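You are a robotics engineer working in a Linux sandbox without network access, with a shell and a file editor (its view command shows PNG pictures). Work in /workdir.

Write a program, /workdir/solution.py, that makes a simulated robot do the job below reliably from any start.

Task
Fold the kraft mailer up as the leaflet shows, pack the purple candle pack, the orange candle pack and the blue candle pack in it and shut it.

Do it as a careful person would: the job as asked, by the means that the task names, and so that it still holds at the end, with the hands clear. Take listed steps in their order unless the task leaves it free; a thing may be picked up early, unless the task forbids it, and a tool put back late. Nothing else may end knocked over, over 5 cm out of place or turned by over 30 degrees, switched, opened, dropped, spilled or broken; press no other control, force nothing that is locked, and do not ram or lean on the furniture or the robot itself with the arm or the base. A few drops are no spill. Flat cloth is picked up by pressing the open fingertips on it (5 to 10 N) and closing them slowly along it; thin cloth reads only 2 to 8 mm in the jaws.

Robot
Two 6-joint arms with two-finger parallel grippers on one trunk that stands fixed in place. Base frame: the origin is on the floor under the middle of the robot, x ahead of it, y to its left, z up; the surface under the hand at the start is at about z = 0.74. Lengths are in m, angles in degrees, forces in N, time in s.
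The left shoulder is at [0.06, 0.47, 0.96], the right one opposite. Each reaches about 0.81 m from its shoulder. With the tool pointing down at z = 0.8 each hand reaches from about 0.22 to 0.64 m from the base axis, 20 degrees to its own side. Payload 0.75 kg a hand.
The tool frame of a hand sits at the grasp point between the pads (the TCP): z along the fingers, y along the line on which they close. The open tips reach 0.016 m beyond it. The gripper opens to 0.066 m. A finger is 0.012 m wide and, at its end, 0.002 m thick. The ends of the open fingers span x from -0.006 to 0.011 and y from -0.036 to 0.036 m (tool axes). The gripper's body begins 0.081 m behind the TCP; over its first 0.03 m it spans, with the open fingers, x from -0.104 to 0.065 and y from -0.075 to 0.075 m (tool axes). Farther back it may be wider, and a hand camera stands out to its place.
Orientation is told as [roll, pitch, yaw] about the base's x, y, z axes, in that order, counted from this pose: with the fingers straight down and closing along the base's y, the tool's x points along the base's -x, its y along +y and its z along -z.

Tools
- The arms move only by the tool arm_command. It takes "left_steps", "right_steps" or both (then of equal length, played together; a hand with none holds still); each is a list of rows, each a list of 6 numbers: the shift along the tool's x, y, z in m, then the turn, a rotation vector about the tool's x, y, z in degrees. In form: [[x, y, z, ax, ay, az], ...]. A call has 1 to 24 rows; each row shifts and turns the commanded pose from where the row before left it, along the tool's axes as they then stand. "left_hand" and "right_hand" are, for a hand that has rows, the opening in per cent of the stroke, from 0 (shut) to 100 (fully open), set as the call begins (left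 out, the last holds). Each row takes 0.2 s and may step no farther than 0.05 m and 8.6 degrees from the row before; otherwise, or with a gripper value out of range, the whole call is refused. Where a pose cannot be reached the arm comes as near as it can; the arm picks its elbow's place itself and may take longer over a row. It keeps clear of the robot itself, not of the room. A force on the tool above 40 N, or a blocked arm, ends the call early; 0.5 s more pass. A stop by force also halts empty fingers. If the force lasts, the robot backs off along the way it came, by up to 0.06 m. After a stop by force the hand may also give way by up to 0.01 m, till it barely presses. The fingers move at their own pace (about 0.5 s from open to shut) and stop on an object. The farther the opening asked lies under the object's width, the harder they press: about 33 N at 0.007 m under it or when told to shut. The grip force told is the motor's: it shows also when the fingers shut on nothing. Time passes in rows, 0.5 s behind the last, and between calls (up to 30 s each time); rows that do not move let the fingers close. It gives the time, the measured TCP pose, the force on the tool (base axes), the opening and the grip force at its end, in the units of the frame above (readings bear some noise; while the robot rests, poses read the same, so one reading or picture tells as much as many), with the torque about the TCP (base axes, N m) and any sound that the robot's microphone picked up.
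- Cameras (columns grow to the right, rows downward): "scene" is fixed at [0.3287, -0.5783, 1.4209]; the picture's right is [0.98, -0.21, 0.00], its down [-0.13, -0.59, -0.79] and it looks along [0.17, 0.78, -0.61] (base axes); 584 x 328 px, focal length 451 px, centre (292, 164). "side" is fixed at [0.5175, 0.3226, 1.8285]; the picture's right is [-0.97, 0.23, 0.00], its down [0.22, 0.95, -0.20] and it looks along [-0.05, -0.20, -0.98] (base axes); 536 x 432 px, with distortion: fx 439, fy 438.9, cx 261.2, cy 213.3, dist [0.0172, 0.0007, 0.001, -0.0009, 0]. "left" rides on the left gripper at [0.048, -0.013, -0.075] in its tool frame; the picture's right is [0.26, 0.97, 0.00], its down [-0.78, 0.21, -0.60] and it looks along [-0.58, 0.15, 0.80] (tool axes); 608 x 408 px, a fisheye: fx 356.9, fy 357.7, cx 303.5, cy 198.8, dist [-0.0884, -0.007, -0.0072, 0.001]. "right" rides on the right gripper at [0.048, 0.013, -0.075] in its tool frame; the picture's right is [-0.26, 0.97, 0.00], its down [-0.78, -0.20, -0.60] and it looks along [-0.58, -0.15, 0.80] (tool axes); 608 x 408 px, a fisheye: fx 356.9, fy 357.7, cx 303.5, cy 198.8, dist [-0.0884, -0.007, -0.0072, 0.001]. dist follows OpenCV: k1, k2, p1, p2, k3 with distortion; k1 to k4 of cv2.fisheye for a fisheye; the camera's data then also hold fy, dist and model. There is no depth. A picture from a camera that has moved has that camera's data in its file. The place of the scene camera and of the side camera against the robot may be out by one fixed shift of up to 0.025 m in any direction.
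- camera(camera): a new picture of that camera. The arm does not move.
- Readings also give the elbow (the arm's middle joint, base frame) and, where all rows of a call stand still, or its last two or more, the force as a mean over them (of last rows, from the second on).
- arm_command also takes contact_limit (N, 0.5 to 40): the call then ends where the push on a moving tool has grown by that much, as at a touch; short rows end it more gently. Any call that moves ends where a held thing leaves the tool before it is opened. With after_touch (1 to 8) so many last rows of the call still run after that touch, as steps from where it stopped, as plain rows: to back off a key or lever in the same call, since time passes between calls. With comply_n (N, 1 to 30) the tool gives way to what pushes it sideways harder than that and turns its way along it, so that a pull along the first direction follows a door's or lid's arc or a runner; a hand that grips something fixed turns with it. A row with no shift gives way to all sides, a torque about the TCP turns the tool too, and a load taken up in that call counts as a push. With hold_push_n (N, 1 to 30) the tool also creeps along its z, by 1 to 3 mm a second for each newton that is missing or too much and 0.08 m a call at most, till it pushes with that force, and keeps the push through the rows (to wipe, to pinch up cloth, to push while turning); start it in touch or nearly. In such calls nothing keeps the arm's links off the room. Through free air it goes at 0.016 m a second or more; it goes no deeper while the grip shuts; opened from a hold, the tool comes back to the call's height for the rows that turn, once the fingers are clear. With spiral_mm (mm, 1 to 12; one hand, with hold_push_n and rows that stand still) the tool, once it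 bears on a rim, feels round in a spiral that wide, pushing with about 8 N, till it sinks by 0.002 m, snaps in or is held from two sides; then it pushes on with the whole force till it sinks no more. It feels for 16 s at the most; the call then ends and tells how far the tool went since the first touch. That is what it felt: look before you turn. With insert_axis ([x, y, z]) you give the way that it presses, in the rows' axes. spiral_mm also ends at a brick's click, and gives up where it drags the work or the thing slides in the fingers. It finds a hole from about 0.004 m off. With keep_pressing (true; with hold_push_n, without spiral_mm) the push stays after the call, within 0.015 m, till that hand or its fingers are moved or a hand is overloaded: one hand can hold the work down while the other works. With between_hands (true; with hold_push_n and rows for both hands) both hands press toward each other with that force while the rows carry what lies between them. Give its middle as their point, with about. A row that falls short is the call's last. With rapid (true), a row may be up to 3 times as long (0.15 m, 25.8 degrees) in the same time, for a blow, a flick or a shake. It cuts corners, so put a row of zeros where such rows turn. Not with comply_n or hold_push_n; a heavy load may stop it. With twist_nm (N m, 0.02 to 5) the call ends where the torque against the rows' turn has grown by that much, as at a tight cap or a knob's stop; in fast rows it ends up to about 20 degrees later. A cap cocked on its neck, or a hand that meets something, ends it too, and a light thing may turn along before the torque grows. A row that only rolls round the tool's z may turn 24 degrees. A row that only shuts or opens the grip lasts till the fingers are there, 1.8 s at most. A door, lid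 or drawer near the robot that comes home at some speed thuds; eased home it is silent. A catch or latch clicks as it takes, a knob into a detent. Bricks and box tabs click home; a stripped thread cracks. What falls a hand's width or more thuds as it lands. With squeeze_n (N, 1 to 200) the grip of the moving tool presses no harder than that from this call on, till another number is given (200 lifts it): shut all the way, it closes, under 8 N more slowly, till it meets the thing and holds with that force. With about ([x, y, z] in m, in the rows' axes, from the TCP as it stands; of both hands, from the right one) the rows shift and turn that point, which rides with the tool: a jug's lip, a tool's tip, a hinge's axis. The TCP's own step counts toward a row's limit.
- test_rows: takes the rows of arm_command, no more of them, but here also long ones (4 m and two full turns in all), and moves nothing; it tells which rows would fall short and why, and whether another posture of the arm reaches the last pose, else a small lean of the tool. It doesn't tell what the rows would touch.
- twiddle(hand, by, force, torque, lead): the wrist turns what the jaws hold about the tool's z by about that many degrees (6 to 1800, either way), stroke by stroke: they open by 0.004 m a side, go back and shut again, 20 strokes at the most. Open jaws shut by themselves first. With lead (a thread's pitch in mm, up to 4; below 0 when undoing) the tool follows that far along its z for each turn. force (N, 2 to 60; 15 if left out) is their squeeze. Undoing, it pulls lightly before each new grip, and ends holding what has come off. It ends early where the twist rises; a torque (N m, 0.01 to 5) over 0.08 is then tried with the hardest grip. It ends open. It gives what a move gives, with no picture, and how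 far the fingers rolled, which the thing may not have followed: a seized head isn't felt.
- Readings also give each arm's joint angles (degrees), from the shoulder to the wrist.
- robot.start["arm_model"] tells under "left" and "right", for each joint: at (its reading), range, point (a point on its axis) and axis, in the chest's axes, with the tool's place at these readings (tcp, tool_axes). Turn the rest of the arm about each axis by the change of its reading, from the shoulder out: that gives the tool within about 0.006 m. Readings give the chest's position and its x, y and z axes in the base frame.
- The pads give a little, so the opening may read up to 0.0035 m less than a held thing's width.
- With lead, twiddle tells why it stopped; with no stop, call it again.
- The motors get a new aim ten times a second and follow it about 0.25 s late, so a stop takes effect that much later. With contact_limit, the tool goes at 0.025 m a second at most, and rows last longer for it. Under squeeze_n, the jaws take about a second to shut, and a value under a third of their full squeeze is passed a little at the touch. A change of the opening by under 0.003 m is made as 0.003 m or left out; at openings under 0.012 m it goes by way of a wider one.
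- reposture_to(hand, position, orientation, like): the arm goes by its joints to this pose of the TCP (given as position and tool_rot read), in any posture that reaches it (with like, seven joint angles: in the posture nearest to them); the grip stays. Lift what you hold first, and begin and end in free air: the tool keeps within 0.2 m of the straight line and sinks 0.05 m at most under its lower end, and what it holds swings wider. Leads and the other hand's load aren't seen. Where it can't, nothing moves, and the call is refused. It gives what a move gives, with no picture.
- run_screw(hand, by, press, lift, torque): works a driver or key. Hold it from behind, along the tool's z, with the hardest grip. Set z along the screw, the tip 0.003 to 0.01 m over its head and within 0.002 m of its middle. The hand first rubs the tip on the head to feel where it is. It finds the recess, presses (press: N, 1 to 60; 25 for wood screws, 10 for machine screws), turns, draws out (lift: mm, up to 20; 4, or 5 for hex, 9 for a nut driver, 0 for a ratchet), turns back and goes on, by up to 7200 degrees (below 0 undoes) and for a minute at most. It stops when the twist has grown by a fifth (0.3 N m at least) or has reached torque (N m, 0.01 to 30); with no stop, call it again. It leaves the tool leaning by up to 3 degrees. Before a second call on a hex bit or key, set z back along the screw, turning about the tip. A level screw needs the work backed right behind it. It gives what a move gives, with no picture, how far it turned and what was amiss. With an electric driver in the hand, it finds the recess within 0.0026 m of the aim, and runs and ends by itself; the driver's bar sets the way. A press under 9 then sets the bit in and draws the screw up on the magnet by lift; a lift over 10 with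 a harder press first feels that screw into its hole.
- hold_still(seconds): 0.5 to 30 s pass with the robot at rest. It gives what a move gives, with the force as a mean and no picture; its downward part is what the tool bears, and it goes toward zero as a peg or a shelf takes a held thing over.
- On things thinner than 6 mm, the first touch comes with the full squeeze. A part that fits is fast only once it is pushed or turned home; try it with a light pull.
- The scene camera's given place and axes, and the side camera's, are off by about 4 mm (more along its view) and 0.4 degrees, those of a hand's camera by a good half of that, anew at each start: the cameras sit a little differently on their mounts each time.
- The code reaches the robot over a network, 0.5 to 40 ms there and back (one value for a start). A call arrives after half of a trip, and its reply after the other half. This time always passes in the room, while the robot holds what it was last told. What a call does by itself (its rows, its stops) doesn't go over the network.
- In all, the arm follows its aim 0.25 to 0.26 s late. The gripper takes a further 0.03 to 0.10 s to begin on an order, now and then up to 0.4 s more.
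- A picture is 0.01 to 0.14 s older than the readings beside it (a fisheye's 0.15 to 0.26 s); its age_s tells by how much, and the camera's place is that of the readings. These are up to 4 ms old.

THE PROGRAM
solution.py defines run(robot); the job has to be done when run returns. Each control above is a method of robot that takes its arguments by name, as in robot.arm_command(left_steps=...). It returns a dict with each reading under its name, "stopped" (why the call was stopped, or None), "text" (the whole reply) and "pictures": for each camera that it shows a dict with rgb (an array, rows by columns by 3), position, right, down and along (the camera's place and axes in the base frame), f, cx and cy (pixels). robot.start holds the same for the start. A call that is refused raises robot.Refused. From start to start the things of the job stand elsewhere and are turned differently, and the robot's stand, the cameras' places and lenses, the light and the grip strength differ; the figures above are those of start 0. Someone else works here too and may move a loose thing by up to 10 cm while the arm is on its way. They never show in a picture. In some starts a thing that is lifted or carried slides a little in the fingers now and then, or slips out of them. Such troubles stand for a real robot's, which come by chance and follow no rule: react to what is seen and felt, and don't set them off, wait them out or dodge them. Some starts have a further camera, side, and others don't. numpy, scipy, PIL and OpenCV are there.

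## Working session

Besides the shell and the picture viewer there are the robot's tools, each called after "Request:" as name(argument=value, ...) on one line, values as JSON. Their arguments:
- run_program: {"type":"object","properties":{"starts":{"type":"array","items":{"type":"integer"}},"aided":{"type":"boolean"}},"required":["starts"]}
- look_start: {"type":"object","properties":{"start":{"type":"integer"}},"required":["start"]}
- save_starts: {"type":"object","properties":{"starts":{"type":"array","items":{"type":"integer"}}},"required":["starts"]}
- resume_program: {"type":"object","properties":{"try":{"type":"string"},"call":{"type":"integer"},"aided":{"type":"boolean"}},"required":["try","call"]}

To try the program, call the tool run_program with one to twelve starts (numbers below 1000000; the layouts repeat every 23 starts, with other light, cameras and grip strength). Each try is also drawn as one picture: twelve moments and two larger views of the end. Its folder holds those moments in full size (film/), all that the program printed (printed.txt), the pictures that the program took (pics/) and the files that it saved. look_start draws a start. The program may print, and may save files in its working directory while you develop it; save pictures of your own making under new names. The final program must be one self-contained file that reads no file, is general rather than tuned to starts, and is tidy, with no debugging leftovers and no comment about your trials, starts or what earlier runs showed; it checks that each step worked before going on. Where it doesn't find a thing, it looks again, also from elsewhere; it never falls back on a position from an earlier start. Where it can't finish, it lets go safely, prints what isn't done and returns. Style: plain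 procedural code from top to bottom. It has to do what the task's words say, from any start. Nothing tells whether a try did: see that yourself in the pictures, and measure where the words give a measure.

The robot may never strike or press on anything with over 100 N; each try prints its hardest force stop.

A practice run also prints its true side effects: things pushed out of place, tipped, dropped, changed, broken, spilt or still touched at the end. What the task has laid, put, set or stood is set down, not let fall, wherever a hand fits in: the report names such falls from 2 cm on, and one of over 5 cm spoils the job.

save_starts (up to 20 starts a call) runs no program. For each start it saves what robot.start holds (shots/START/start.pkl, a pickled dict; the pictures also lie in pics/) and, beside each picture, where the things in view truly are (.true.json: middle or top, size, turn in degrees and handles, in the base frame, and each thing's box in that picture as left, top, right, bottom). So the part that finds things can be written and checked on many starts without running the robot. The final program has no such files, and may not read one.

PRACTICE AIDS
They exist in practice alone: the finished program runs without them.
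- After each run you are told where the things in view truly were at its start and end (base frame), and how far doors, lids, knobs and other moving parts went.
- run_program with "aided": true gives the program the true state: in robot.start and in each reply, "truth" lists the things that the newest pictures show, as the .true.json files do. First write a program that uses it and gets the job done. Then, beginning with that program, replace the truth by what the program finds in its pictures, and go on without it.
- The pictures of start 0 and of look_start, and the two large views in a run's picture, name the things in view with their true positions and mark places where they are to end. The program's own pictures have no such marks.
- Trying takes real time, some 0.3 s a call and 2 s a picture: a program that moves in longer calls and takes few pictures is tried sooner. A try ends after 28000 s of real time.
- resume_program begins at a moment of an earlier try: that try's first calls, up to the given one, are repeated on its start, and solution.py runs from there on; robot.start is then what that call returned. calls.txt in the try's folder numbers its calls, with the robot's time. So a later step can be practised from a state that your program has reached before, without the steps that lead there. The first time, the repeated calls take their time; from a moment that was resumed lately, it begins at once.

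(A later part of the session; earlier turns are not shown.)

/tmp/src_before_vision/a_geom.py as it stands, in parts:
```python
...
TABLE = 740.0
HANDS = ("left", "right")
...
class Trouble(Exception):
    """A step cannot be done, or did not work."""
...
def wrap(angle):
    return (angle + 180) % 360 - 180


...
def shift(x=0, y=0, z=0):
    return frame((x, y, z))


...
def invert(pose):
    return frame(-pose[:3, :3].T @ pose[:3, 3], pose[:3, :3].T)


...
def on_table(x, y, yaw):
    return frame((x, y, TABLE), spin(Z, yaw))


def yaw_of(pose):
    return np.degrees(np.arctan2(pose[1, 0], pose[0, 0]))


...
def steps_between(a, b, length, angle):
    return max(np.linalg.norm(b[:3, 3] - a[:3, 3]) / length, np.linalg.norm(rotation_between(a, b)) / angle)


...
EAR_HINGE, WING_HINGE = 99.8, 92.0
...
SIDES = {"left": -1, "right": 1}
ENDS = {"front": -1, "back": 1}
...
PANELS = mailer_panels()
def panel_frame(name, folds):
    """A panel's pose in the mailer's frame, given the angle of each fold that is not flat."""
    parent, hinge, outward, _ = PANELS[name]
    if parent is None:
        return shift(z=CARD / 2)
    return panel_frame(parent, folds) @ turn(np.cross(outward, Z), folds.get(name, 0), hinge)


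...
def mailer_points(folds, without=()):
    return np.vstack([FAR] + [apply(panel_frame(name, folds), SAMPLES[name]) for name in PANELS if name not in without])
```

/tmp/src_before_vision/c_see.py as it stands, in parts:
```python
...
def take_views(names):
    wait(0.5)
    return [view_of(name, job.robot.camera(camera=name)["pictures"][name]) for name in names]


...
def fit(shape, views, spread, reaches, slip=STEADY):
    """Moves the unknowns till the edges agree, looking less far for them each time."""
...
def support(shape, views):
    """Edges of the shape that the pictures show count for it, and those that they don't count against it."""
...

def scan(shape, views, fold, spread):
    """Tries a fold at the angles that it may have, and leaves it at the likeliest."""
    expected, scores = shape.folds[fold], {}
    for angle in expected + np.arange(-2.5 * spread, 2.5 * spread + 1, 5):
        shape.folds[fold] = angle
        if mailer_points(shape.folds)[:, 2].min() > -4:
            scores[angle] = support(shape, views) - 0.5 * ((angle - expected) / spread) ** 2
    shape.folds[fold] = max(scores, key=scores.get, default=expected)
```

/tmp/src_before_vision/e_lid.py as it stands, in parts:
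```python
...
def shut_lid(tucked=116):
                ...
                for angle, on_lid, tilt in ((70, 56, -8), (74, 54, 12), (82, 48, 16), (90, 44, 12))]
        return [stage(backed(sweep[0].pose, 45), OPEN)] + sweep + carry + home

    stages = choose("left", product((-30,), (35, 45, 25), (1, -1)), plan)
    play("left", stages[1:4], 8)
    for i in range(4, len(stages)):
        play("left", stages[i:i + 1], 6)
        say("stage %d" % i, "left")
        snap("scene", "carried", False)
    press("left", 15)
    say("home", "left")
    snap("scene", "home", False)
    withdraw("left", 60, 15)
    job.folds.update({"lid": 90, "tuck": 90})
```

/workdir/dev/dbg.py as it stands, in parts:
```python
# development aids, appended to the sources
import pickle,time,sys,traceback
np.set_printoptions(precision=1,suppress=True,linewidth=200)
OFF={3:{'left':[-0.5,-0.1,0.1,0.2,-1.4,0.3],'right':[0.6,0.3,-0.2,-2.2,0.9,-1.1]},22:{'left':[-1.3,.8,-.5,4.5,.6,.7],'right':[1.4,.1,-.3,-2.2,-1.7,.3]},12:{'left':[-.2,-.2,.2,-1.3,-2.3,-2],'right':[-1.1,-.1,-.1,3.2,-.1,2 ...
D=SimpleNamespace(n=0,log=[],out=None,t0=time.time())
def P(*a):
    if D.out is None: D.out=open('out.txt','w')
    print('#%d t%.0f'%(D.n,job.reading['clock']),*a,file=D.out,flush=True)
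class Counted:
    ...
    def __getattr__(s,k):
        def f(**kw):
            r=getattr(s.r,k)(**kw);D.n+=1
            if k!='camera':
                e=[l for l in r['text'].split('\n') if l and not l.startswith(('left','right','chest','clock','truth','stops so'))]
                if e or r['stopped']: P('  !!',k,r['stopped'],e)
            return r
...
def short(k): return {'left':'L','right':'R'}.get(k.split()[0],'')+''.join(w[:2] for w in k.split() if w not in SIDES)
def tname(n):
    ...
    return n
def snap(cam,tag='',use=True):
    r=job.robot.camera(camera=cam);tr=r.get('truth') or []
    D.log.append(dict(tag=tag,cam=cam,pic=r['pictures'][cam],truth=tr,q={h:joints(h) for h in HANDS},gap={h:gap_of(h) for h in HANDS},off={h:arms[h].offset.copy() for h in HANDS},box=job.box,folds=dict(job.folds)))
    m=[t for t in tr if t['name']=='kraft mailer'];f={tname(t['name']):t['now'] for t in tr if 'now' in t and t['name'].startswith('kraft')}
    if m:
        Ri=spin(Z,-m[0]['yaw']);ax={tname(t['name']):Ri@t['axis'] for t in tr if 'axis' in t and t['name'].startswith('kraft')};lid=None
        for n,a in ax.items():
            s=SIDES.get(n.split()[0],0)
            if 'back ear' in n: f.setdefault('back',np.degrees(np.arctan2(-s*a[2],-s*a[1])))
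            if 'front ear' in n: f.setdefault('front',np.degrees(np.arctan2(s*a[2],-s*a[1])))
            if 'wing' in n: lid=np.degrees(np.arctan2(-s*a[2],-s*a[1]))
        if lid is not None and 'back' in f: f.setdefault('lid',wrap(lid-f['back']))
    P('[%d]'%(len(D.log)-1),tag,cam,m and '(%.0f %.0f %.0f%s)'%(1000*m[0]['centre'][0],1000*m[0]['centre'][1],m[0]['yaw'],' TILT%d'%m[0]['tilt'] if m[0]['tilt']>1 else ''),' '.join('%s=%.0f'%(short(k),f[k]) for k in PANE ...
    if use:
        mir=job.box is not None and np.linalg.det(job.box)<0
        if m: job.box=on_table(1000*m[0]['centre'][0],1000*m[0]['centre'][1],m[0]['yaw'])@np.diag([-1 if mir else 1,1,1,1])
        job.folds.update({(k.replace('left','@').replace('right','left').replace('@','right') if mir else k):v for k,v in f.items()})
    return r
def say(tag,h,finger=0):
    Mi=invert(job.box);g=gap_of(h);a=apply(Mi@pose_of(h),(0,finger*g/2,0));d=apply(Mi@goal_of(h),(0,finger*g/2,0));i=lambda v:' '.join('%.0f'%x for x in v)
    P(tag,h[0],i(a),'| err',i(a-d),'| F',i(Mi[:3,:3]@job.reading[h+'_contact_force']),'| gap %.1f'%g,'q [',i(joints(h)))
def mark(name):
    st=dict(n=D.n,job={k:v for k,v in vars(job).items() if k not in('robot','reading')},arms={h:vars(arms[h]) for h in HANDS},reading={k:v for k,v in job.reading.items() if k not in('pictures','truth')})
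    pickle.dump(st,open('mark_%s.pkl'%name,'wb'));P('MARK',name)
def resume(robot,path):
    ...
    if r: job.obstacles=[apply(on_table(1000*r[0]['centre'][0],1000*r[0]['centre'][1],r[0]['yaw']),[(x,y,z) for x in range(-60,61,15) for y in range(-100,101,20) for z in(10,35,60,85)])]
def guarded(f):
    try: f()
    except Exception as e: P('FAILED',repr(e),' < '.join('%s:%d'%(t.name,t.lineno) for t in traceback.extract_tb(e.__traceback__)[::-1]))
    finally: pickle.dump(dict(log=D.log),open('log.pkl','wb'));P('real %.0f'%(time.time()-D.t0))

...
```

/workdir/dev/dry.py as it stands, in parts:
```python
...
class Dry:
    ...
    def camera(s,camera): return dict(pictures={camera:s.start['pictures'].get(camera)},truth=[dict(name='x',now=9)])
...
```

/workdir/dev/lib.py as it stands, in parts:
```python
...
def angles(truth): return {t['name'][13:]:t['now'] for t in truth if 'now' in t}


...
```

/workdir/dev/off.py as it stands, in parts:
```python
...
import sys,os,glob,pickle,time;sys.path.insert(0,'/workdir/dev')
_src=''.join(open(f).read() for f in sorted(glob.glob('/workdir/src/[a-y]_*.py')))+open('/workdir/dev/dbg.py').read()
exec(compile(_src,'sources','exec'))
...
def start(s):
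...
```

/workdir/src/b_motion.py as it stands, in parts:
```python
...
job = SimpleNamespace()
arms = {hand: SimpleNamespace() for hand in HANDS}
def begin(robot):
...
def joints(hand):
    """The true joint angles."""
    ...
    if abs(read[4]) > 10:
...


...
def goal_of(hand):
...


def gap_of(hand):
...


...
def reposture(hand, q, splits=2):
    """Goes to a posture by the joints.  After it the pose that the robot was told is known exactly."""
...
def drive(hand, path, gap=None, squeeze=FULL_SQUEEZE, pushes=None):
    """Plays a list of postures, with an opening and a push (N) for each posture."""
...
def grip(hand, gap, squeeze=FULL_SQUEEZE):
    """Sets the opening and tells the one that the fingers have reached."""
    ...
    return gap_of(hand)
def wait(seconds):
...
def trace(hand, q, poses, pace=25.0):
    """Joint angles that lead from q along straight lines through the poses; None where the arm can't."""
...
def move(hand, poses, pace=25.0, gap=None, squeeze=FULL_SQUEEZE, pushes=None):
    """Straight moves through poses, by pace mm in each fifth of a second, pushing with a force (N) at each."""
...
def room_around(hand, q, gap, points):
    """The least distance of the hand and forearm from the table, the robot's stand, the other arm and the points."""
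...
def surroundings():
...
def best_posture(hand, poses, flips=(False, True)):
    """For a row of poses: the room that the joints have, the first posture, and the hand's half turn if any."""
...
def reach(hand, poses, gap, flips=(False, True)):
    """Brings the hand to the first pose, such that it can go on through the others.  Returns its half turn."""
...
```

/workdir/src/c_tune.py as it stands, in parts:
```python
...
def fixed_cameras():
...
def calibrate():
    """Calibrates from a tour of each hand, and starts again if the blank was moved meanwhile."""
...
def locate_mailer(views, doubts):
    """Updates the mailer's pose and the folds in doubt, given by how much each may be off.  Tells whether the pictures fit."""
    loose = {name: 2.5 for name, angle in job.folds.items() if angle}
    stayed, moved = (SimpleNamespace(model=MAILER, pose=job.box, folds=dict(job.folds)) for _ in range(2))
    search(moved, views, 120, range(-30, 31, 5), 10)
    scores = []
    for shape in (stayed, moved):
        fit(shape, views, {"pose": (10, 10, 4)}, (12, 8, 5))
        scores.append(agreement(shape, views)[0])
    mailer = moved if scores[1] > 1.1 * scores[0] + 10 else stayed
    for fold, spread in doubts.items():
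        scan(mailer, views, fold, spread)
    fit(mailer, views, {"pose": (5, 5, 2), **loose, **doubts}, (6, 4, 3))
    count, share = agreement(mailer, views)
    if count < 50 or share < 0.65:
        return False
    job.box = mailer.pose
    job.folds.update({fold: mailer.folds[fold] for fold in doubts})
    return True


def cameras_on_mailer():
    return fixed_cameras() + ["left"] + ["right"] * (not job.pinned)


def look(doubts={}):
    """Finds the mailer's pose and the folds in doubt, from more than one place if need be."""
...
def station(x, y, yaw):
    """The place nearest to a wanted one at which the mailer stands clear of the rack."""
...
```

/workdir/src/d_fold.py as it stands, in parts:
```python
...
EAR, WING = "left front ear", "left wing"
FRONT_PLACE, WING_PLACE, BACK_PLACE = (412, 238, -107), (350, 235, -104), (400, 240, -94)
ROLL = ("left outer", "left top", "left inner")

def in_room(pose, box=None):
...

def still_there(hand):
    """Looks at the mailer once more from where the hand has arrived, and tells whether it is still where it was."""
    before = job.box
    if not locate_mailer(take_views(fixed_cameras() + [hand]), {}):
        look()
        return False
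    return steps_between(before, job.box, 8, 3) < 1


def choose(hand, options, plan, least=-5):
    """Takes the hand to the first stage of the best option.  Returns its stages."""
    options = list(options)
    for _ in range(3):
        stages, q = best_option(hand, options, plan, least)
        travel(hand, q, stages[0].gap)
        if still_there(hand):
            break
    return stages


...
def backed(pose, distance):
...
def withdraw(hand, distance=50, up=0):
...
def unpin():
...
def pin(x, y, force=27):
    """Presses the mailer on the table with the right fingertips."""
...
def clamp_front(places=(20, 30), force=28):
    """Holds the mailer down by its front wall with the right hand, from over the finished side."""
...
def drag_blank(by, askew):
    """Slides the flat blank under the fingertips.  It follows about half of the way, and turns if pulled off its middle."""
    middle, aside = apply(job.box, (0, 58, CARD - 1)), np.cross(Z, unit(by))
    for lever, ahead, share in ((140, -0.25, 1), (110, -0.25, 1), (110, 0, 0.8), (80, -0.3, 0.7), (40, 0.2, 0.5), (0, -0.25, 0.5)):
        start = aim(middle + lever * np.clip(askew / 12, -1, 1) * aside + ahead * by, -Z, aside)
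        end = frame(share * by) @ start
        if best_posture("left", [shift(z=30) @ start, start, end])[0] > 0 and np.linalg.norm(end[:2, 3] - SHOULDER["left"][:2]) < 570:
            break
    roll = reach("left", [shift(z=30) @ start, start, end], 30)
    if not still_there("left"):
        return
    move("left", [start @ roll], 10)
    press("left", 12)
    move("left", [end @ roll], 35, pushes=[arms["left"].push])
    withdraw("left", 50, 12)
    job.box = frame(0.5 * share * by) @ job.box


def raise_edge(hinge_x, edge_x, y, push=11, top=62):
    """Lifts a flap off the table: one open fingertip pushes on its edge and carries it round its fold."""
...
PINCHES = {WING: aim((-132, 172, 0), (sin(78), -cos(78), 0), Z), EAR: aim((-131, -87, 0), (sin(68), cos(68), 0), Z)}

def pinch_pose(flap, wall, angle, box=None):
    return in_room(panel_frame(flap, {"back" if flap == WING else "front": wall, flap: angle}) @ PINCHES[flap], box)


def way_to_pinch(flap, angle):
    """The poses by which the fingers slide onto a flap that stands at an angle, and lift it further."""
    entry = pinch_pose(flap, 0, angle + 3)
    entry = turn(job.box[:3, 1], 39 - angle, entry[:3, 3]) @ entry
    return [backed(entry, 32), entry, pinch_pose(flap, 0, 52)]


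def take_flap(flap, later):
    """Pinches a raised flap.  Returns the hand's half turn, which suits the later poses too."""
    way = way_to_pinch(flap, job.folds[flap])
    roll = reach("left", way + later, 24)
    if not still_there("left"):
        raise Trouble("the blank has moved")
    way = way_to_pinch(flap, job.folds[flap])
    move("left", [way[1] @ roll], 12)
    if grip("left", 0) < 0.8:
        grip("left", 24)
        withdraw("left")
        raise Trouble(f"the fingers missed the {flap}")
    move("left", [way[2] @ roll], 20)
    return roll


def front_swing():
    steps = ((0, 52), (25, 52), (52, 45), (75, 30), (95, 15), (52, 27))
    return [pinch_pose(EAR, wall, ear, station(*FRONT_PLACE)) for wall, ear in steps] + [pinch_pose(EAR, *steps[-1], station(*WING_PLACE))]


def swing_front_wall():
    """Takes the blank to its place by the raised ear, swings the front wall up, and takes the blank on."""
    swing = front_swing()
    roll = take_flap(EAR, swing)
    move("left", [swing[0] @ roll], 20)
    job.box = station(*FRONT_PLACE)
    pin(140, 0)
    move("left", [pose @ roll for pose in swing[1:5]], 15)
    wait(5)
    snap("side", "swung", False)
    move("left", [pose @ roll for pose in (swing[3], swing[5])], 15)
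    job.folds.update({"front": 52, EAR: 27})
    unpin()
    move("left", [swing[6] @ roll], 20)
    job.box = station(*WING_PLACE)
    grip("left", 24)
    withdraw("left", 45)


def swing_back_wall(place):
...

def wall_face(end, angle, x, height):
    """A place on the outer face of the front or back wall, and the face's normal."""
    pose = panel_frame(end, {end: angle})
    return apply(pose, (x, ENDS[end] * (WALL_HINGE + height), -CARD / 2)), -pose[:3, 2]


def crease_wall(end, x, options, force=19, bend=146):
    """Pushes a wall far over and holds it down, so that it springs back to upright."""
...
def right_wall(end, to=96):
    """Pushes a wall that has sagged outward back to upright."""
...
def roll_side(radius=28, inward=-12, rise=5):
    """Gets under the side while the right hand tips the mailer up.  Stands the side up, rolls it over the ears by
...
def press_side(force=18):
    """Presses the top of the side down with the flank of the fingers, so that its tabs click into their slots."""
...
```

```bash
cd /workdir; python3 - <<'E'
s=open('src/c_see.py').read()
a=s.index('def scan(')
s=s[:a]+'''def scan(shape, views, fold, low, high):
    """Tries a fold at the angles that it may have, and leaves it at the likeliest."""
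    expected, scores = shape.folds[fold], {}
    for angle in (expected, *np.arange(low, high + 1, 5.0)):
        shape.folds[fold] = angle
        if mailer_points(shape.folds)[:, 2].min() > -4:
            scores[angle] = support(shape, views) - 3 * abs(angle - expected) / (high - low)
    shape.folds[fold] = max(scores, key=scores.get, default=expected)
'''
open('src/c_see.py','w').write(s)

s=open('src/c_tune.py').read()
s=s.replace('''    for fold, spread in doubts.items():
        scan(mailer, views, fold, spread)
    fit(mailer, views, {"pose": (5, 5, 2), **loose, **doubts}, (6, 4, 3))''','''    for fold, (low, high) in doubts.items():
        scan(mailer, views, fold, low, high)
    fit(mailer, views, {"pose": (5, 5, 2), **loose, **dict.fromkeys(doubts, 6)}, (6, 4, 3))''')
s=s.replace('given by how much each may be off.  Tells','each within its range of angles.  Tells')
s=s.replace('''    return fixed_cameras() + ["left"] + ["right"] * (not job.pinned)''','''    return fixed_cameras() + ["left"] + ["right"] * (not job.pinned and arms["right"].load is None)''')
open('src/c_tune.py','w').write(s)

s=open('src/d_fold.py').read()
a=s.index('def still_there(');b=s.index('def choose(')
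s=s[:a]+'''def still_there():
    """Looks at the mailer once more when a hand has arrived, and tells whether it is still about where it was."""
    before = job.box
    if not locate_mailer(take_views(cameras_on_mailer()), {}):
        raise Trouble("the mailer is not where it was")
    return steps_between(before, job.box, 10, 4) < 1


'''+s[b:]
s=s.replace('still_there(hand)','still_there()').replace('still_there("left")','still_there()')
a=s.index('def take_flap(');b=s.index('def wall_face(')
s=s[:a]+'''def take_flap(flap, later):
    """Pinches a raised flap, and takes the blank by it to the first of the later poses."""
    roll = reach("left", way_to_pinch(flap, job.folds[flap]) + later, 28)
    if not still_there():
        raise Trouble("the blank has moved")
    way = way_to_pinch(flap, job.folds[flap])
    move("left", [way[1] @ roll], 12)
    say("entered", "left")
    if grip("left", 0) < 0.8:
        raise Trouble(f"the fingers missed the {flap}")
    move("left", [way[2] @ roll, later[0] @ roll], 20)
    job.folds[flap] = 52


def swing(flap, steps, pace, place=None):
    """Takes the pinched flap and its wall through pairs of angles."""
    for wall, angle in steps:
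        before = job.box @ panel_frame(flap, job.folds)
        job.folds.update({WALL_OF[flap]: wall, flap: angle})
        yield job.box @ panel_frame(flap, job.folds) @ invert(before)


def swing_flap(flap, steps, pace):
    """Takes the pinched flap and its wall through pairs of angles."""
    grasp, poses = invert(job.box @ panel_frame(flap, job.folds)) @ goal_of("left"), []
    for job.folds[WALL_OF[flap]], job.folds[flap] in steps:
        poses.append(job.box @ panel_frame(flap, job.folds) @ grasp)
    move("left", poses, pace)


FRONT_SWING = ((0, 52), (25, 52), (52, 45), (75, 30), (95, 15), (75, 30), (52, 27))
BACK_SWING = ((0, 52), (15, 50), (30, 45), (50, 35), (70, 20), (95, 8), (112, 0), (128, -8), (142, -18))


def front_swing():
    return ([pinch_pose(EAR, wall, ear, station(*FRONT_PLACE)) for wall, ear in FRONT_SWING]
            + [pinch_pose(EAR, *FRONT_SWING[-1], station(*WING_PLACE))])


def swing_front_wall():
    """Takes the blank to its place by the raised ear, swings the front wall up, and takes the blank on."""
    take_flap(EAR, front_swing())
    job.box = station(*FRONT_PLACE)
    pin(140, 0)
    swing_flap(EAR, FRONT_SWING[1:5], 15)
    wait(5)
    snap("scene", "swung")
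    swing_flap(EAR, FRONT_SWING[5:], 15)
    unpin()
    move("left", [station(*WING_PLACE) @ invert(job.box) @ goal_of("left")], 20)
    job.box = station(*WING_PLACE)
    grip("left", 24)
    withdraw("left", 45)


def swing_back_wall():
    """Takes the blank to its place by the raised wing and swings the back wall over, with the lid in line."""
    take_flap(WING, [pinch_pose(WING, wall, wing, station(*BACK_PLACE)) for wall, wing in BACK_SWING])
    job.box = station(*BACK_PLACE)
    pin(168, 0)
    swing_flap(WING, BACK_SWING[1:], 20)
    wait(6)
    snap("scene", "swung")
    swing_flap(WING, ((128, -12), (112, -6), (95, 0), (80, 0)), 20)
    grip("left", 30)
    withdraw("left")
    job.folds["back"] = 77


'''+s[b:]
a=s.index('def swing(flap');b=s.index('def swing_flap(')
s=s[:a]+s[b:]
s=s.replace('''def pinch_pose(flap, wall, angle, box=None):
    return in_room(panel_frame(flap, {"back" if flap == WING else "front": wall, flap: angle}) @ PINCHES[flap], box)''','''def pinch_pose(flap, wall, angle, box=None):
    return in_room(panel_frame(flap, {WALL_OF[flap]: wall, flap: angle}) @ PINCHES[flap], box)''')
s=s.replace('''ROLL = ("left outer"''','''WALL_OF = {EAR: "front", WING: "back"}
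ROLL = ("left outer"''')
s=s.replace("entry = pinch_pose(flap, 0, angle + 3)","entry = pinch_pose(flap, 0, angle)")
s=s.replace('snap("side", ','snap("scene", ').replace(', False)\n',')\n') if 0 else s
import re
s=re.sub(r'snap\("(\w+)", "(\w+)", False\)',lambda m:'snap("%s", "%s")'%(m[1].replace('side','scene'),m[2]),s)
open('src/d_fold.py','w').write(s)
for f in('src/e_lid.py','src/f_pack.py'):
    s=open(f).read();s=re.sub(r'snap\("(\w+)", "(\w+)", False\)',r'snap("\1", "\2")',s);open(f,'w').write(s)
E
cat > src/g_main.py <<'E'


# ---------------------------------------------------------------- the job

def let_go():
    """Opens the fingers that are at the card and draws them back."""
    job.pinned = False
    for hand, arm in arms.items():
        arm.push = np.zeros(3)
        reposture(hand, joints(hand))
        if arm.load is None and room_around(hand, arm.goal, gap_of(hand), surroundings()) < 12:
            grip(hand, max(gap_of(hand), 24))
            way = trace(hand, arm.goal, [backed(shift(z=6) @ goal_of(hand), 60)], 12)
            drive(hand, way or [])


def achieve(step, done, work, doubts, tries=3):
    """Repeats a piece of work, and a look at the folds that it may change, till it is seen to be done."""
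    for attempt in range(tries):
        if done():
            return
        try:
            work(attempt)
        except Trouble as trouble:
            print(f"Trouble with {step}: {trouble}.")
            let_go()
        look(doubts)
    if not done():
        raise Trouble(f"{step} did not work")


def blank_in_reach():
    off = job.box[:3, 3] - (415, 240, TABLE)
    return off[0] < 35 and abs(off[1]) < 45 and best_posture("left", way_to_pinch(EAR, 22) + front_swing())[0] > 2.5


def slide_blank(attempt):
    askew, by = yaw_of(job.box) + 110, np.array([415, 240, TABLE]) - job.box[:3, 3]
    if abs(askew) > 9:
        by[1] = np.sign(by[1]) * max(abs(by[1]), min(90, 6 * abs(askew)))
    drag_blank(by * min(1.8, 190 / np.linalg.norm(by)), askew)


def lift_flap(flap, attempt):
    hinge, y = (EAR_HINGE, -78) if flap == EAR else (WING_HINGE, 184)
    pin(125, y)
    raise_edge(-hinge, -149, y, 11 + 2 * attempt, 62 + 4 * attempt)
    job.folds[flap] = 24
    unpin()


def start_front_wall(attempt):
    if job.folds[EAR] < 15:
        achieve("placing the blank", blank_in_reach, slide_blank, {}, 14)
    if attempt or job.folds[EAR] < 15:
        job.folds[EAR] = min(job.folds[EAR], 14)
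        achieve("lifting an ear", lambda: job.folds[EAR] > 15, lambda attempt: lift_flap(EAR, attempt), {EAR: (0, 50)})
    swing_front_wall()


def start_back_wall(attempt):
    job.folds[WING] = min(job.folds[WING], 14)
    achieve("lifting a wing", lambda: job.folds[WING] > 15, lambda attempt: lift_flap(WING, attempt), {WING: (0, 50)})
    swing_back_wall()


def crease_back_wall(attempt):
    if not job.pinned:
        pin(168, 0)
    crease_wall("back", -70, product((58, 52), (35,), (135, 145), (0, 180, 90)))


def crease_front_wall(attempt):
    pin(140, 0, 30)
    crease_wall("front", 50, product((24,), (24,), (-110, -125, -90), (270,)))


def fold_walls():
    ears = {end: {f"{side} {end} ear": (-30, 30) for side in SIDES} for end in ENDS}
    achieve("raising the front wall", lambda: job.folds["front"] > 35, start_front_wall, {"front": (0, 80), EAR: (0, 50)})
    mark("front")
    achieve("raising the back wall", lambda: job.folds["back"] > 55, start_back_wall, {"back": (0, 100), "lid": (-15, 15), WING: (-25, 50)})
    mark("back")
    achieve("creasing the back wall", lambda: job.folds["back"] > 82, crease_back_wall, {"back": (60, 110), "lid": (-15, 15), **ears["back"]})
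    achieve("creasing the front wall", lambda: job.folds["front"] > 80, crease_front_wall, {"front": (40, 110), **ears["front"]})
    mark("walls")


def nudge_wall(end):
    if not job.pinned:
        pin(85, 0)
    right_wall(end)


def tuck_ear(end):
    if not job.pinned:
        pin(85, 0)
    (sweep_back_ear if end == "back" else pinch_front_ear)()


def close_side(attempt):
    unpin()
    clamp_front((50, 60, 40))
    roll_side()
    press_side()


def fold_side():
    for end in ("back", "front"):
        ear = f"left {end} ear"
        achieve(f"folding in a {end} ear", lambda: job.folds[ear] > 80, lambda attempt: tuck_ear(end), {end: (65, 100), ear: (-20, 120)})
        achieve(f"righting the {end} wall", lambda: job.folds[end] > 84, lambda attempt: nudge_wall(end), {end: (65, 100), ear: (70, 120)})
    mark("ears")
    achieve("rolling a side over", lambda: job.folds["left inner"] > 80, close_side, dict.fromkeys(ROLL, (0, 100)), 1)
    mark("side")
E
python3 - <<'E'
s=open('/workdir/dev/dbg.py').read()
a=s.index('def snap(');b=s.index('def say(')
s=s[:a]+'''def told(truths):
    """the truth of some pictures as (box pose, folds), in the job's own (maybe mirrored) frame"""
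    box,f,ax,packs=None,{},{},{}
    for tr in truths:
        for t in tr or []:
            if t['name']=='kraft mailer': box=on_table(1000*t['centre'][0],1000*t['centre'][1],t['yaw']);D.tilt=t.get('tilt',0)
            elif t['name']=='candle pack': packs[tuple(t['centre'])]=t
            elif 'now' in t and t['name'].startswith('kraft'): f[tname(t['name'])]=t['now'];ax[tname(t['name'])]=np.array(t['axis'])
    D.packs=list(packs.values())
    if box is not None:
        lid=None
        for n,a in ax.items():
            a=box[:3,:3].T@a;s=SIDES.get(n.split()[0],0)
            if 'back ear' in n: f.setdefault('back',np.degrees(np.arctan2(-s*a[2],-s*a[1])))
            if 'front ear' in n: f.setdefault('front',np.degrees(np.arctan2(s*a[2],-s*a[1])))
            if 'wing' in n: lid=np.degrees(np.arctan2(-s*a[2],-s*a[1]))
        if lid is not None and 'back' in f: f.setdefault('lid',wrap(lid-f['back']))
    if job.box is not None and np.linalg.det(job.box)<0:
        f={(k.replace('left','@').replace('right','left').replace('@','right')):v for k,v in f.items()}
        if box is not None: box=box@np.diag([-1,1,1,1])
    return box,f
def where(b): return '(%.0f %.0f %.0f)'%(b[0,3],b[1,3],np.degrees(np.arctan2(-b[0,1],b[1,1]))) if b is not None else '(?)'
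def snap(cam,tag=''):
    if not D.aided or cam not in job.robot.start['pictures']: return
    r=job.robot.camera(camera=cam);box,f=told([r.get('truth')])
    D.log.append(dict(tag=tag,views=[dict(name=cam,call=D.pic)]))
    P('[%d]'%(len(D.log)-1),'~'+tag,where(box),'TILT%d'%D.tilt if D.tilt>1 else '',' '.join('%s=%.0f'%(short(k),f[k]) for k in PANELS if abs(f.get(k,0))>2.5 and (abs(f[k]-job.folds[k])>3.5)))
_view_of,_locate_mailer,_agreement,_solve_calibration,_find_rack=view_of,locate_mailer,agreement,solve_calibration,find_rack
def view_of(name,picture):
    v=_view_of(name,picture);v.call=D.pic;v.truth=D.truth;return v
def agreement(shape,views):
    D.agreed=_agreement(shape,views);return D.agreed
def keep(tag,views,**more):
    D.log.append(dict(tag=tag,views=[dict(name=v.name,call=v.call,picture={k:x for k,x in v.picture.items() if k!='rgb'},given=v.given,read=v.read,gaps=v.gaps,truth=v.truth) for v in views],
        off={h:arms[h].offset.copy() for h in HANDS},mounts={k:v.copy() for k,v in job.mounts.items()},box=job.box,folds=dict(job.folds),**more))
def locate_mailer(views,doubts):
    keep('look',views,doubts=doubts);before=job.box;t0=time.process_time();ok=_locate_mailer(views,doubts);box,f=told([v.truth for v in views]);D.log[-1].update(box2=job.box,folds2=dict(job.folds))
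    d=invert(before)@job.box;err=''
    if box is not None:
        e=job.box[:2,3]-box[:2,3]-job.gauge;err='E(%.0f %.0f %.0f)%s'%(*e,yaw_of(invert(box)@job.box),' TILT%d'%D.tilt if D.tilt>1 else '')
    P('[%d]'%(len(D.log)-1),'LOOK' if doubts else 'look','' if ok else 'FAILED',where(job.box),'d(%.0f %.0f %.0f)'%(d[0,3],d[1,3],yaw_of(d)),err,'%d %.2f'%D.agreed,
      ' '.join('%s=%.0f%s'%(short(k)+'*'*(k not in doubts),job.folds[k],'/%.0f'%f[k] if k in f else '') for k in PANELS if k in doubts or abs(f.get(k,job.folds[k])-job.folds[k])>5.5),'%.0fs'%(time.process_time()-t0) if doubts else '')
    return ok
def solve_calibration(views):
    keep('calibration',views);w=_solve_calibration(views);box,f=told([v.truth for v in views]);job.gauge=job.box[:2,3]-box[:2,3] if box is not None else np.zeros(2)
    P('[%d] calibrated'%(len(D.log)-1),len(views),'slip %.1f'%w,where(job.box),'gauge',job.gauge,*[arms[h].offset for h in HANDS]);return w
def find_rack():
    v=_find_rack();keep('rack',[v],rack=job.rack);t=[t for t in v.truth or [] if t['name']=='order rack']
    P('[%d] rack'%(len(D.log)-1),where(job.rack),t and where(on_table(1000*t[0]['centre'][0],1000*t[0]['centre'][1],t[0]['yaw'])),'%d %.2f'%D.agreed);return v
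import builtins
def print(*a,**k):
    if 'file' not in k and D.running: P('PRINT',*a)
    builtins.print(*a,**k)
def launch(robot,side=None):
    begin(Counted(robot));D.aided='truth' in robot.start;job.gauge=np.zeros(2)
    if side is None: side=int(1e4*robot.start['pictures']['scene']['position'][0])%2
    if not side: job.mounts.pop('side',0)
    P('cameras',list(job.mounts))
'''+s[b:]
s=s.replace("D=SimpleNamespace(n=0,log=[],out=None,t0=time.time())","D=SimpleNamespace(n=0,log=[],out=None,t0=time.time(),pic=0,truth=None,aided=True,running=False,tilt=0,agreed=(0,0))")
s=s.replace("r=getattr(s.r,k)(**kw);D.n+=1\n","r=getattr(s.r,k)(**kw);D.n+=1\n            if k=='camera': D.pic=D.n;D.truth=r.get('truth')\n")
s=s.replace("def guarded(f):\n    try: f()","def guarded(f):\n    D.running=True\n    try: f()")
s=s.replace("def mark(name):\n","def mark(name):\n    name+='2'*os.path.exists('mark_%s.pkl'%name);pickle.dump(dict(log=D.log),open('log.pkl','wb'))\n").replace("import pickle,time","import os,pickle,time")
open('/workdir/dev/dbg.py','w').write(s)
E
cat > dev/e31.py <<'E'

def run(robot):
    launch(robot);guarded(go)
def go():
    calibrate();find_rack();mark('calibrated');look()
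    fold_walls();fold_side()
E
dev/mk.sh dev/e31.py; ls runs/081_start12/pics | sed -n 1,40p | grep png | tr '\n' ' '; grep -n camera runs/081_start12/calls.txt | tail -3
```

```text
627_side.png 635_scene.png 637_scene.png 639_scene.png 641_scene.png 643_scene.png 645_scene.png 649_scene.png 651_scene.png 653_scene.png 655_scene.png 657_scene.png 659_scene.png 661_scene.png 665_scene.png 667_scene.png 668_side.png 671_scene.png 672_side.png 674_scene.png 604:604 951.7 s camera
606:606 962.2 s camera
607:607 962.3 s camera
```

```bash
cd /workdir; ls; wc -l src/*.py dev/dbg.py; cat dev/e31.py; cat dev/mk.sh dev/o.sh
```

```text
dev
geo.py
m1.png
m2.png
m3.png
old
pics
runs
shots
solution.py
src
start0
  275 src/a_geom.py
  321 src/b_motion.py
  276 src/c_see.py
  226 src/c_tune.py
  507 src/d_fold.py
   93 src/e_lid.py
   57 src/f_pack.py
  115 src/g_main.py
  173 dev/dbg.py
 2043 total

def run(robot):
    launch(robot);guarded(go)
def go():
    calibrate();find_rack();mark('calibrated');look()
    fold_walls();fold_side()
#!/bin/bash
# mk.sh experiment.py : sources + aids + experiment -> solution.py
cd /workdir; cat src/[a-y]_*.py dev/dbg.py $1 > solution.py; python3 -c "import solution"
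#!/bin/bash
for f in /workdir/runs/$(printf %03d $((10#$1)))_start${2:-*}/out.txt; do grep -v option $f | sed -E "s/ q \[.*//; s/ +/ /g; s/ \| gap 0.0//" | cut -c1-150; done
```

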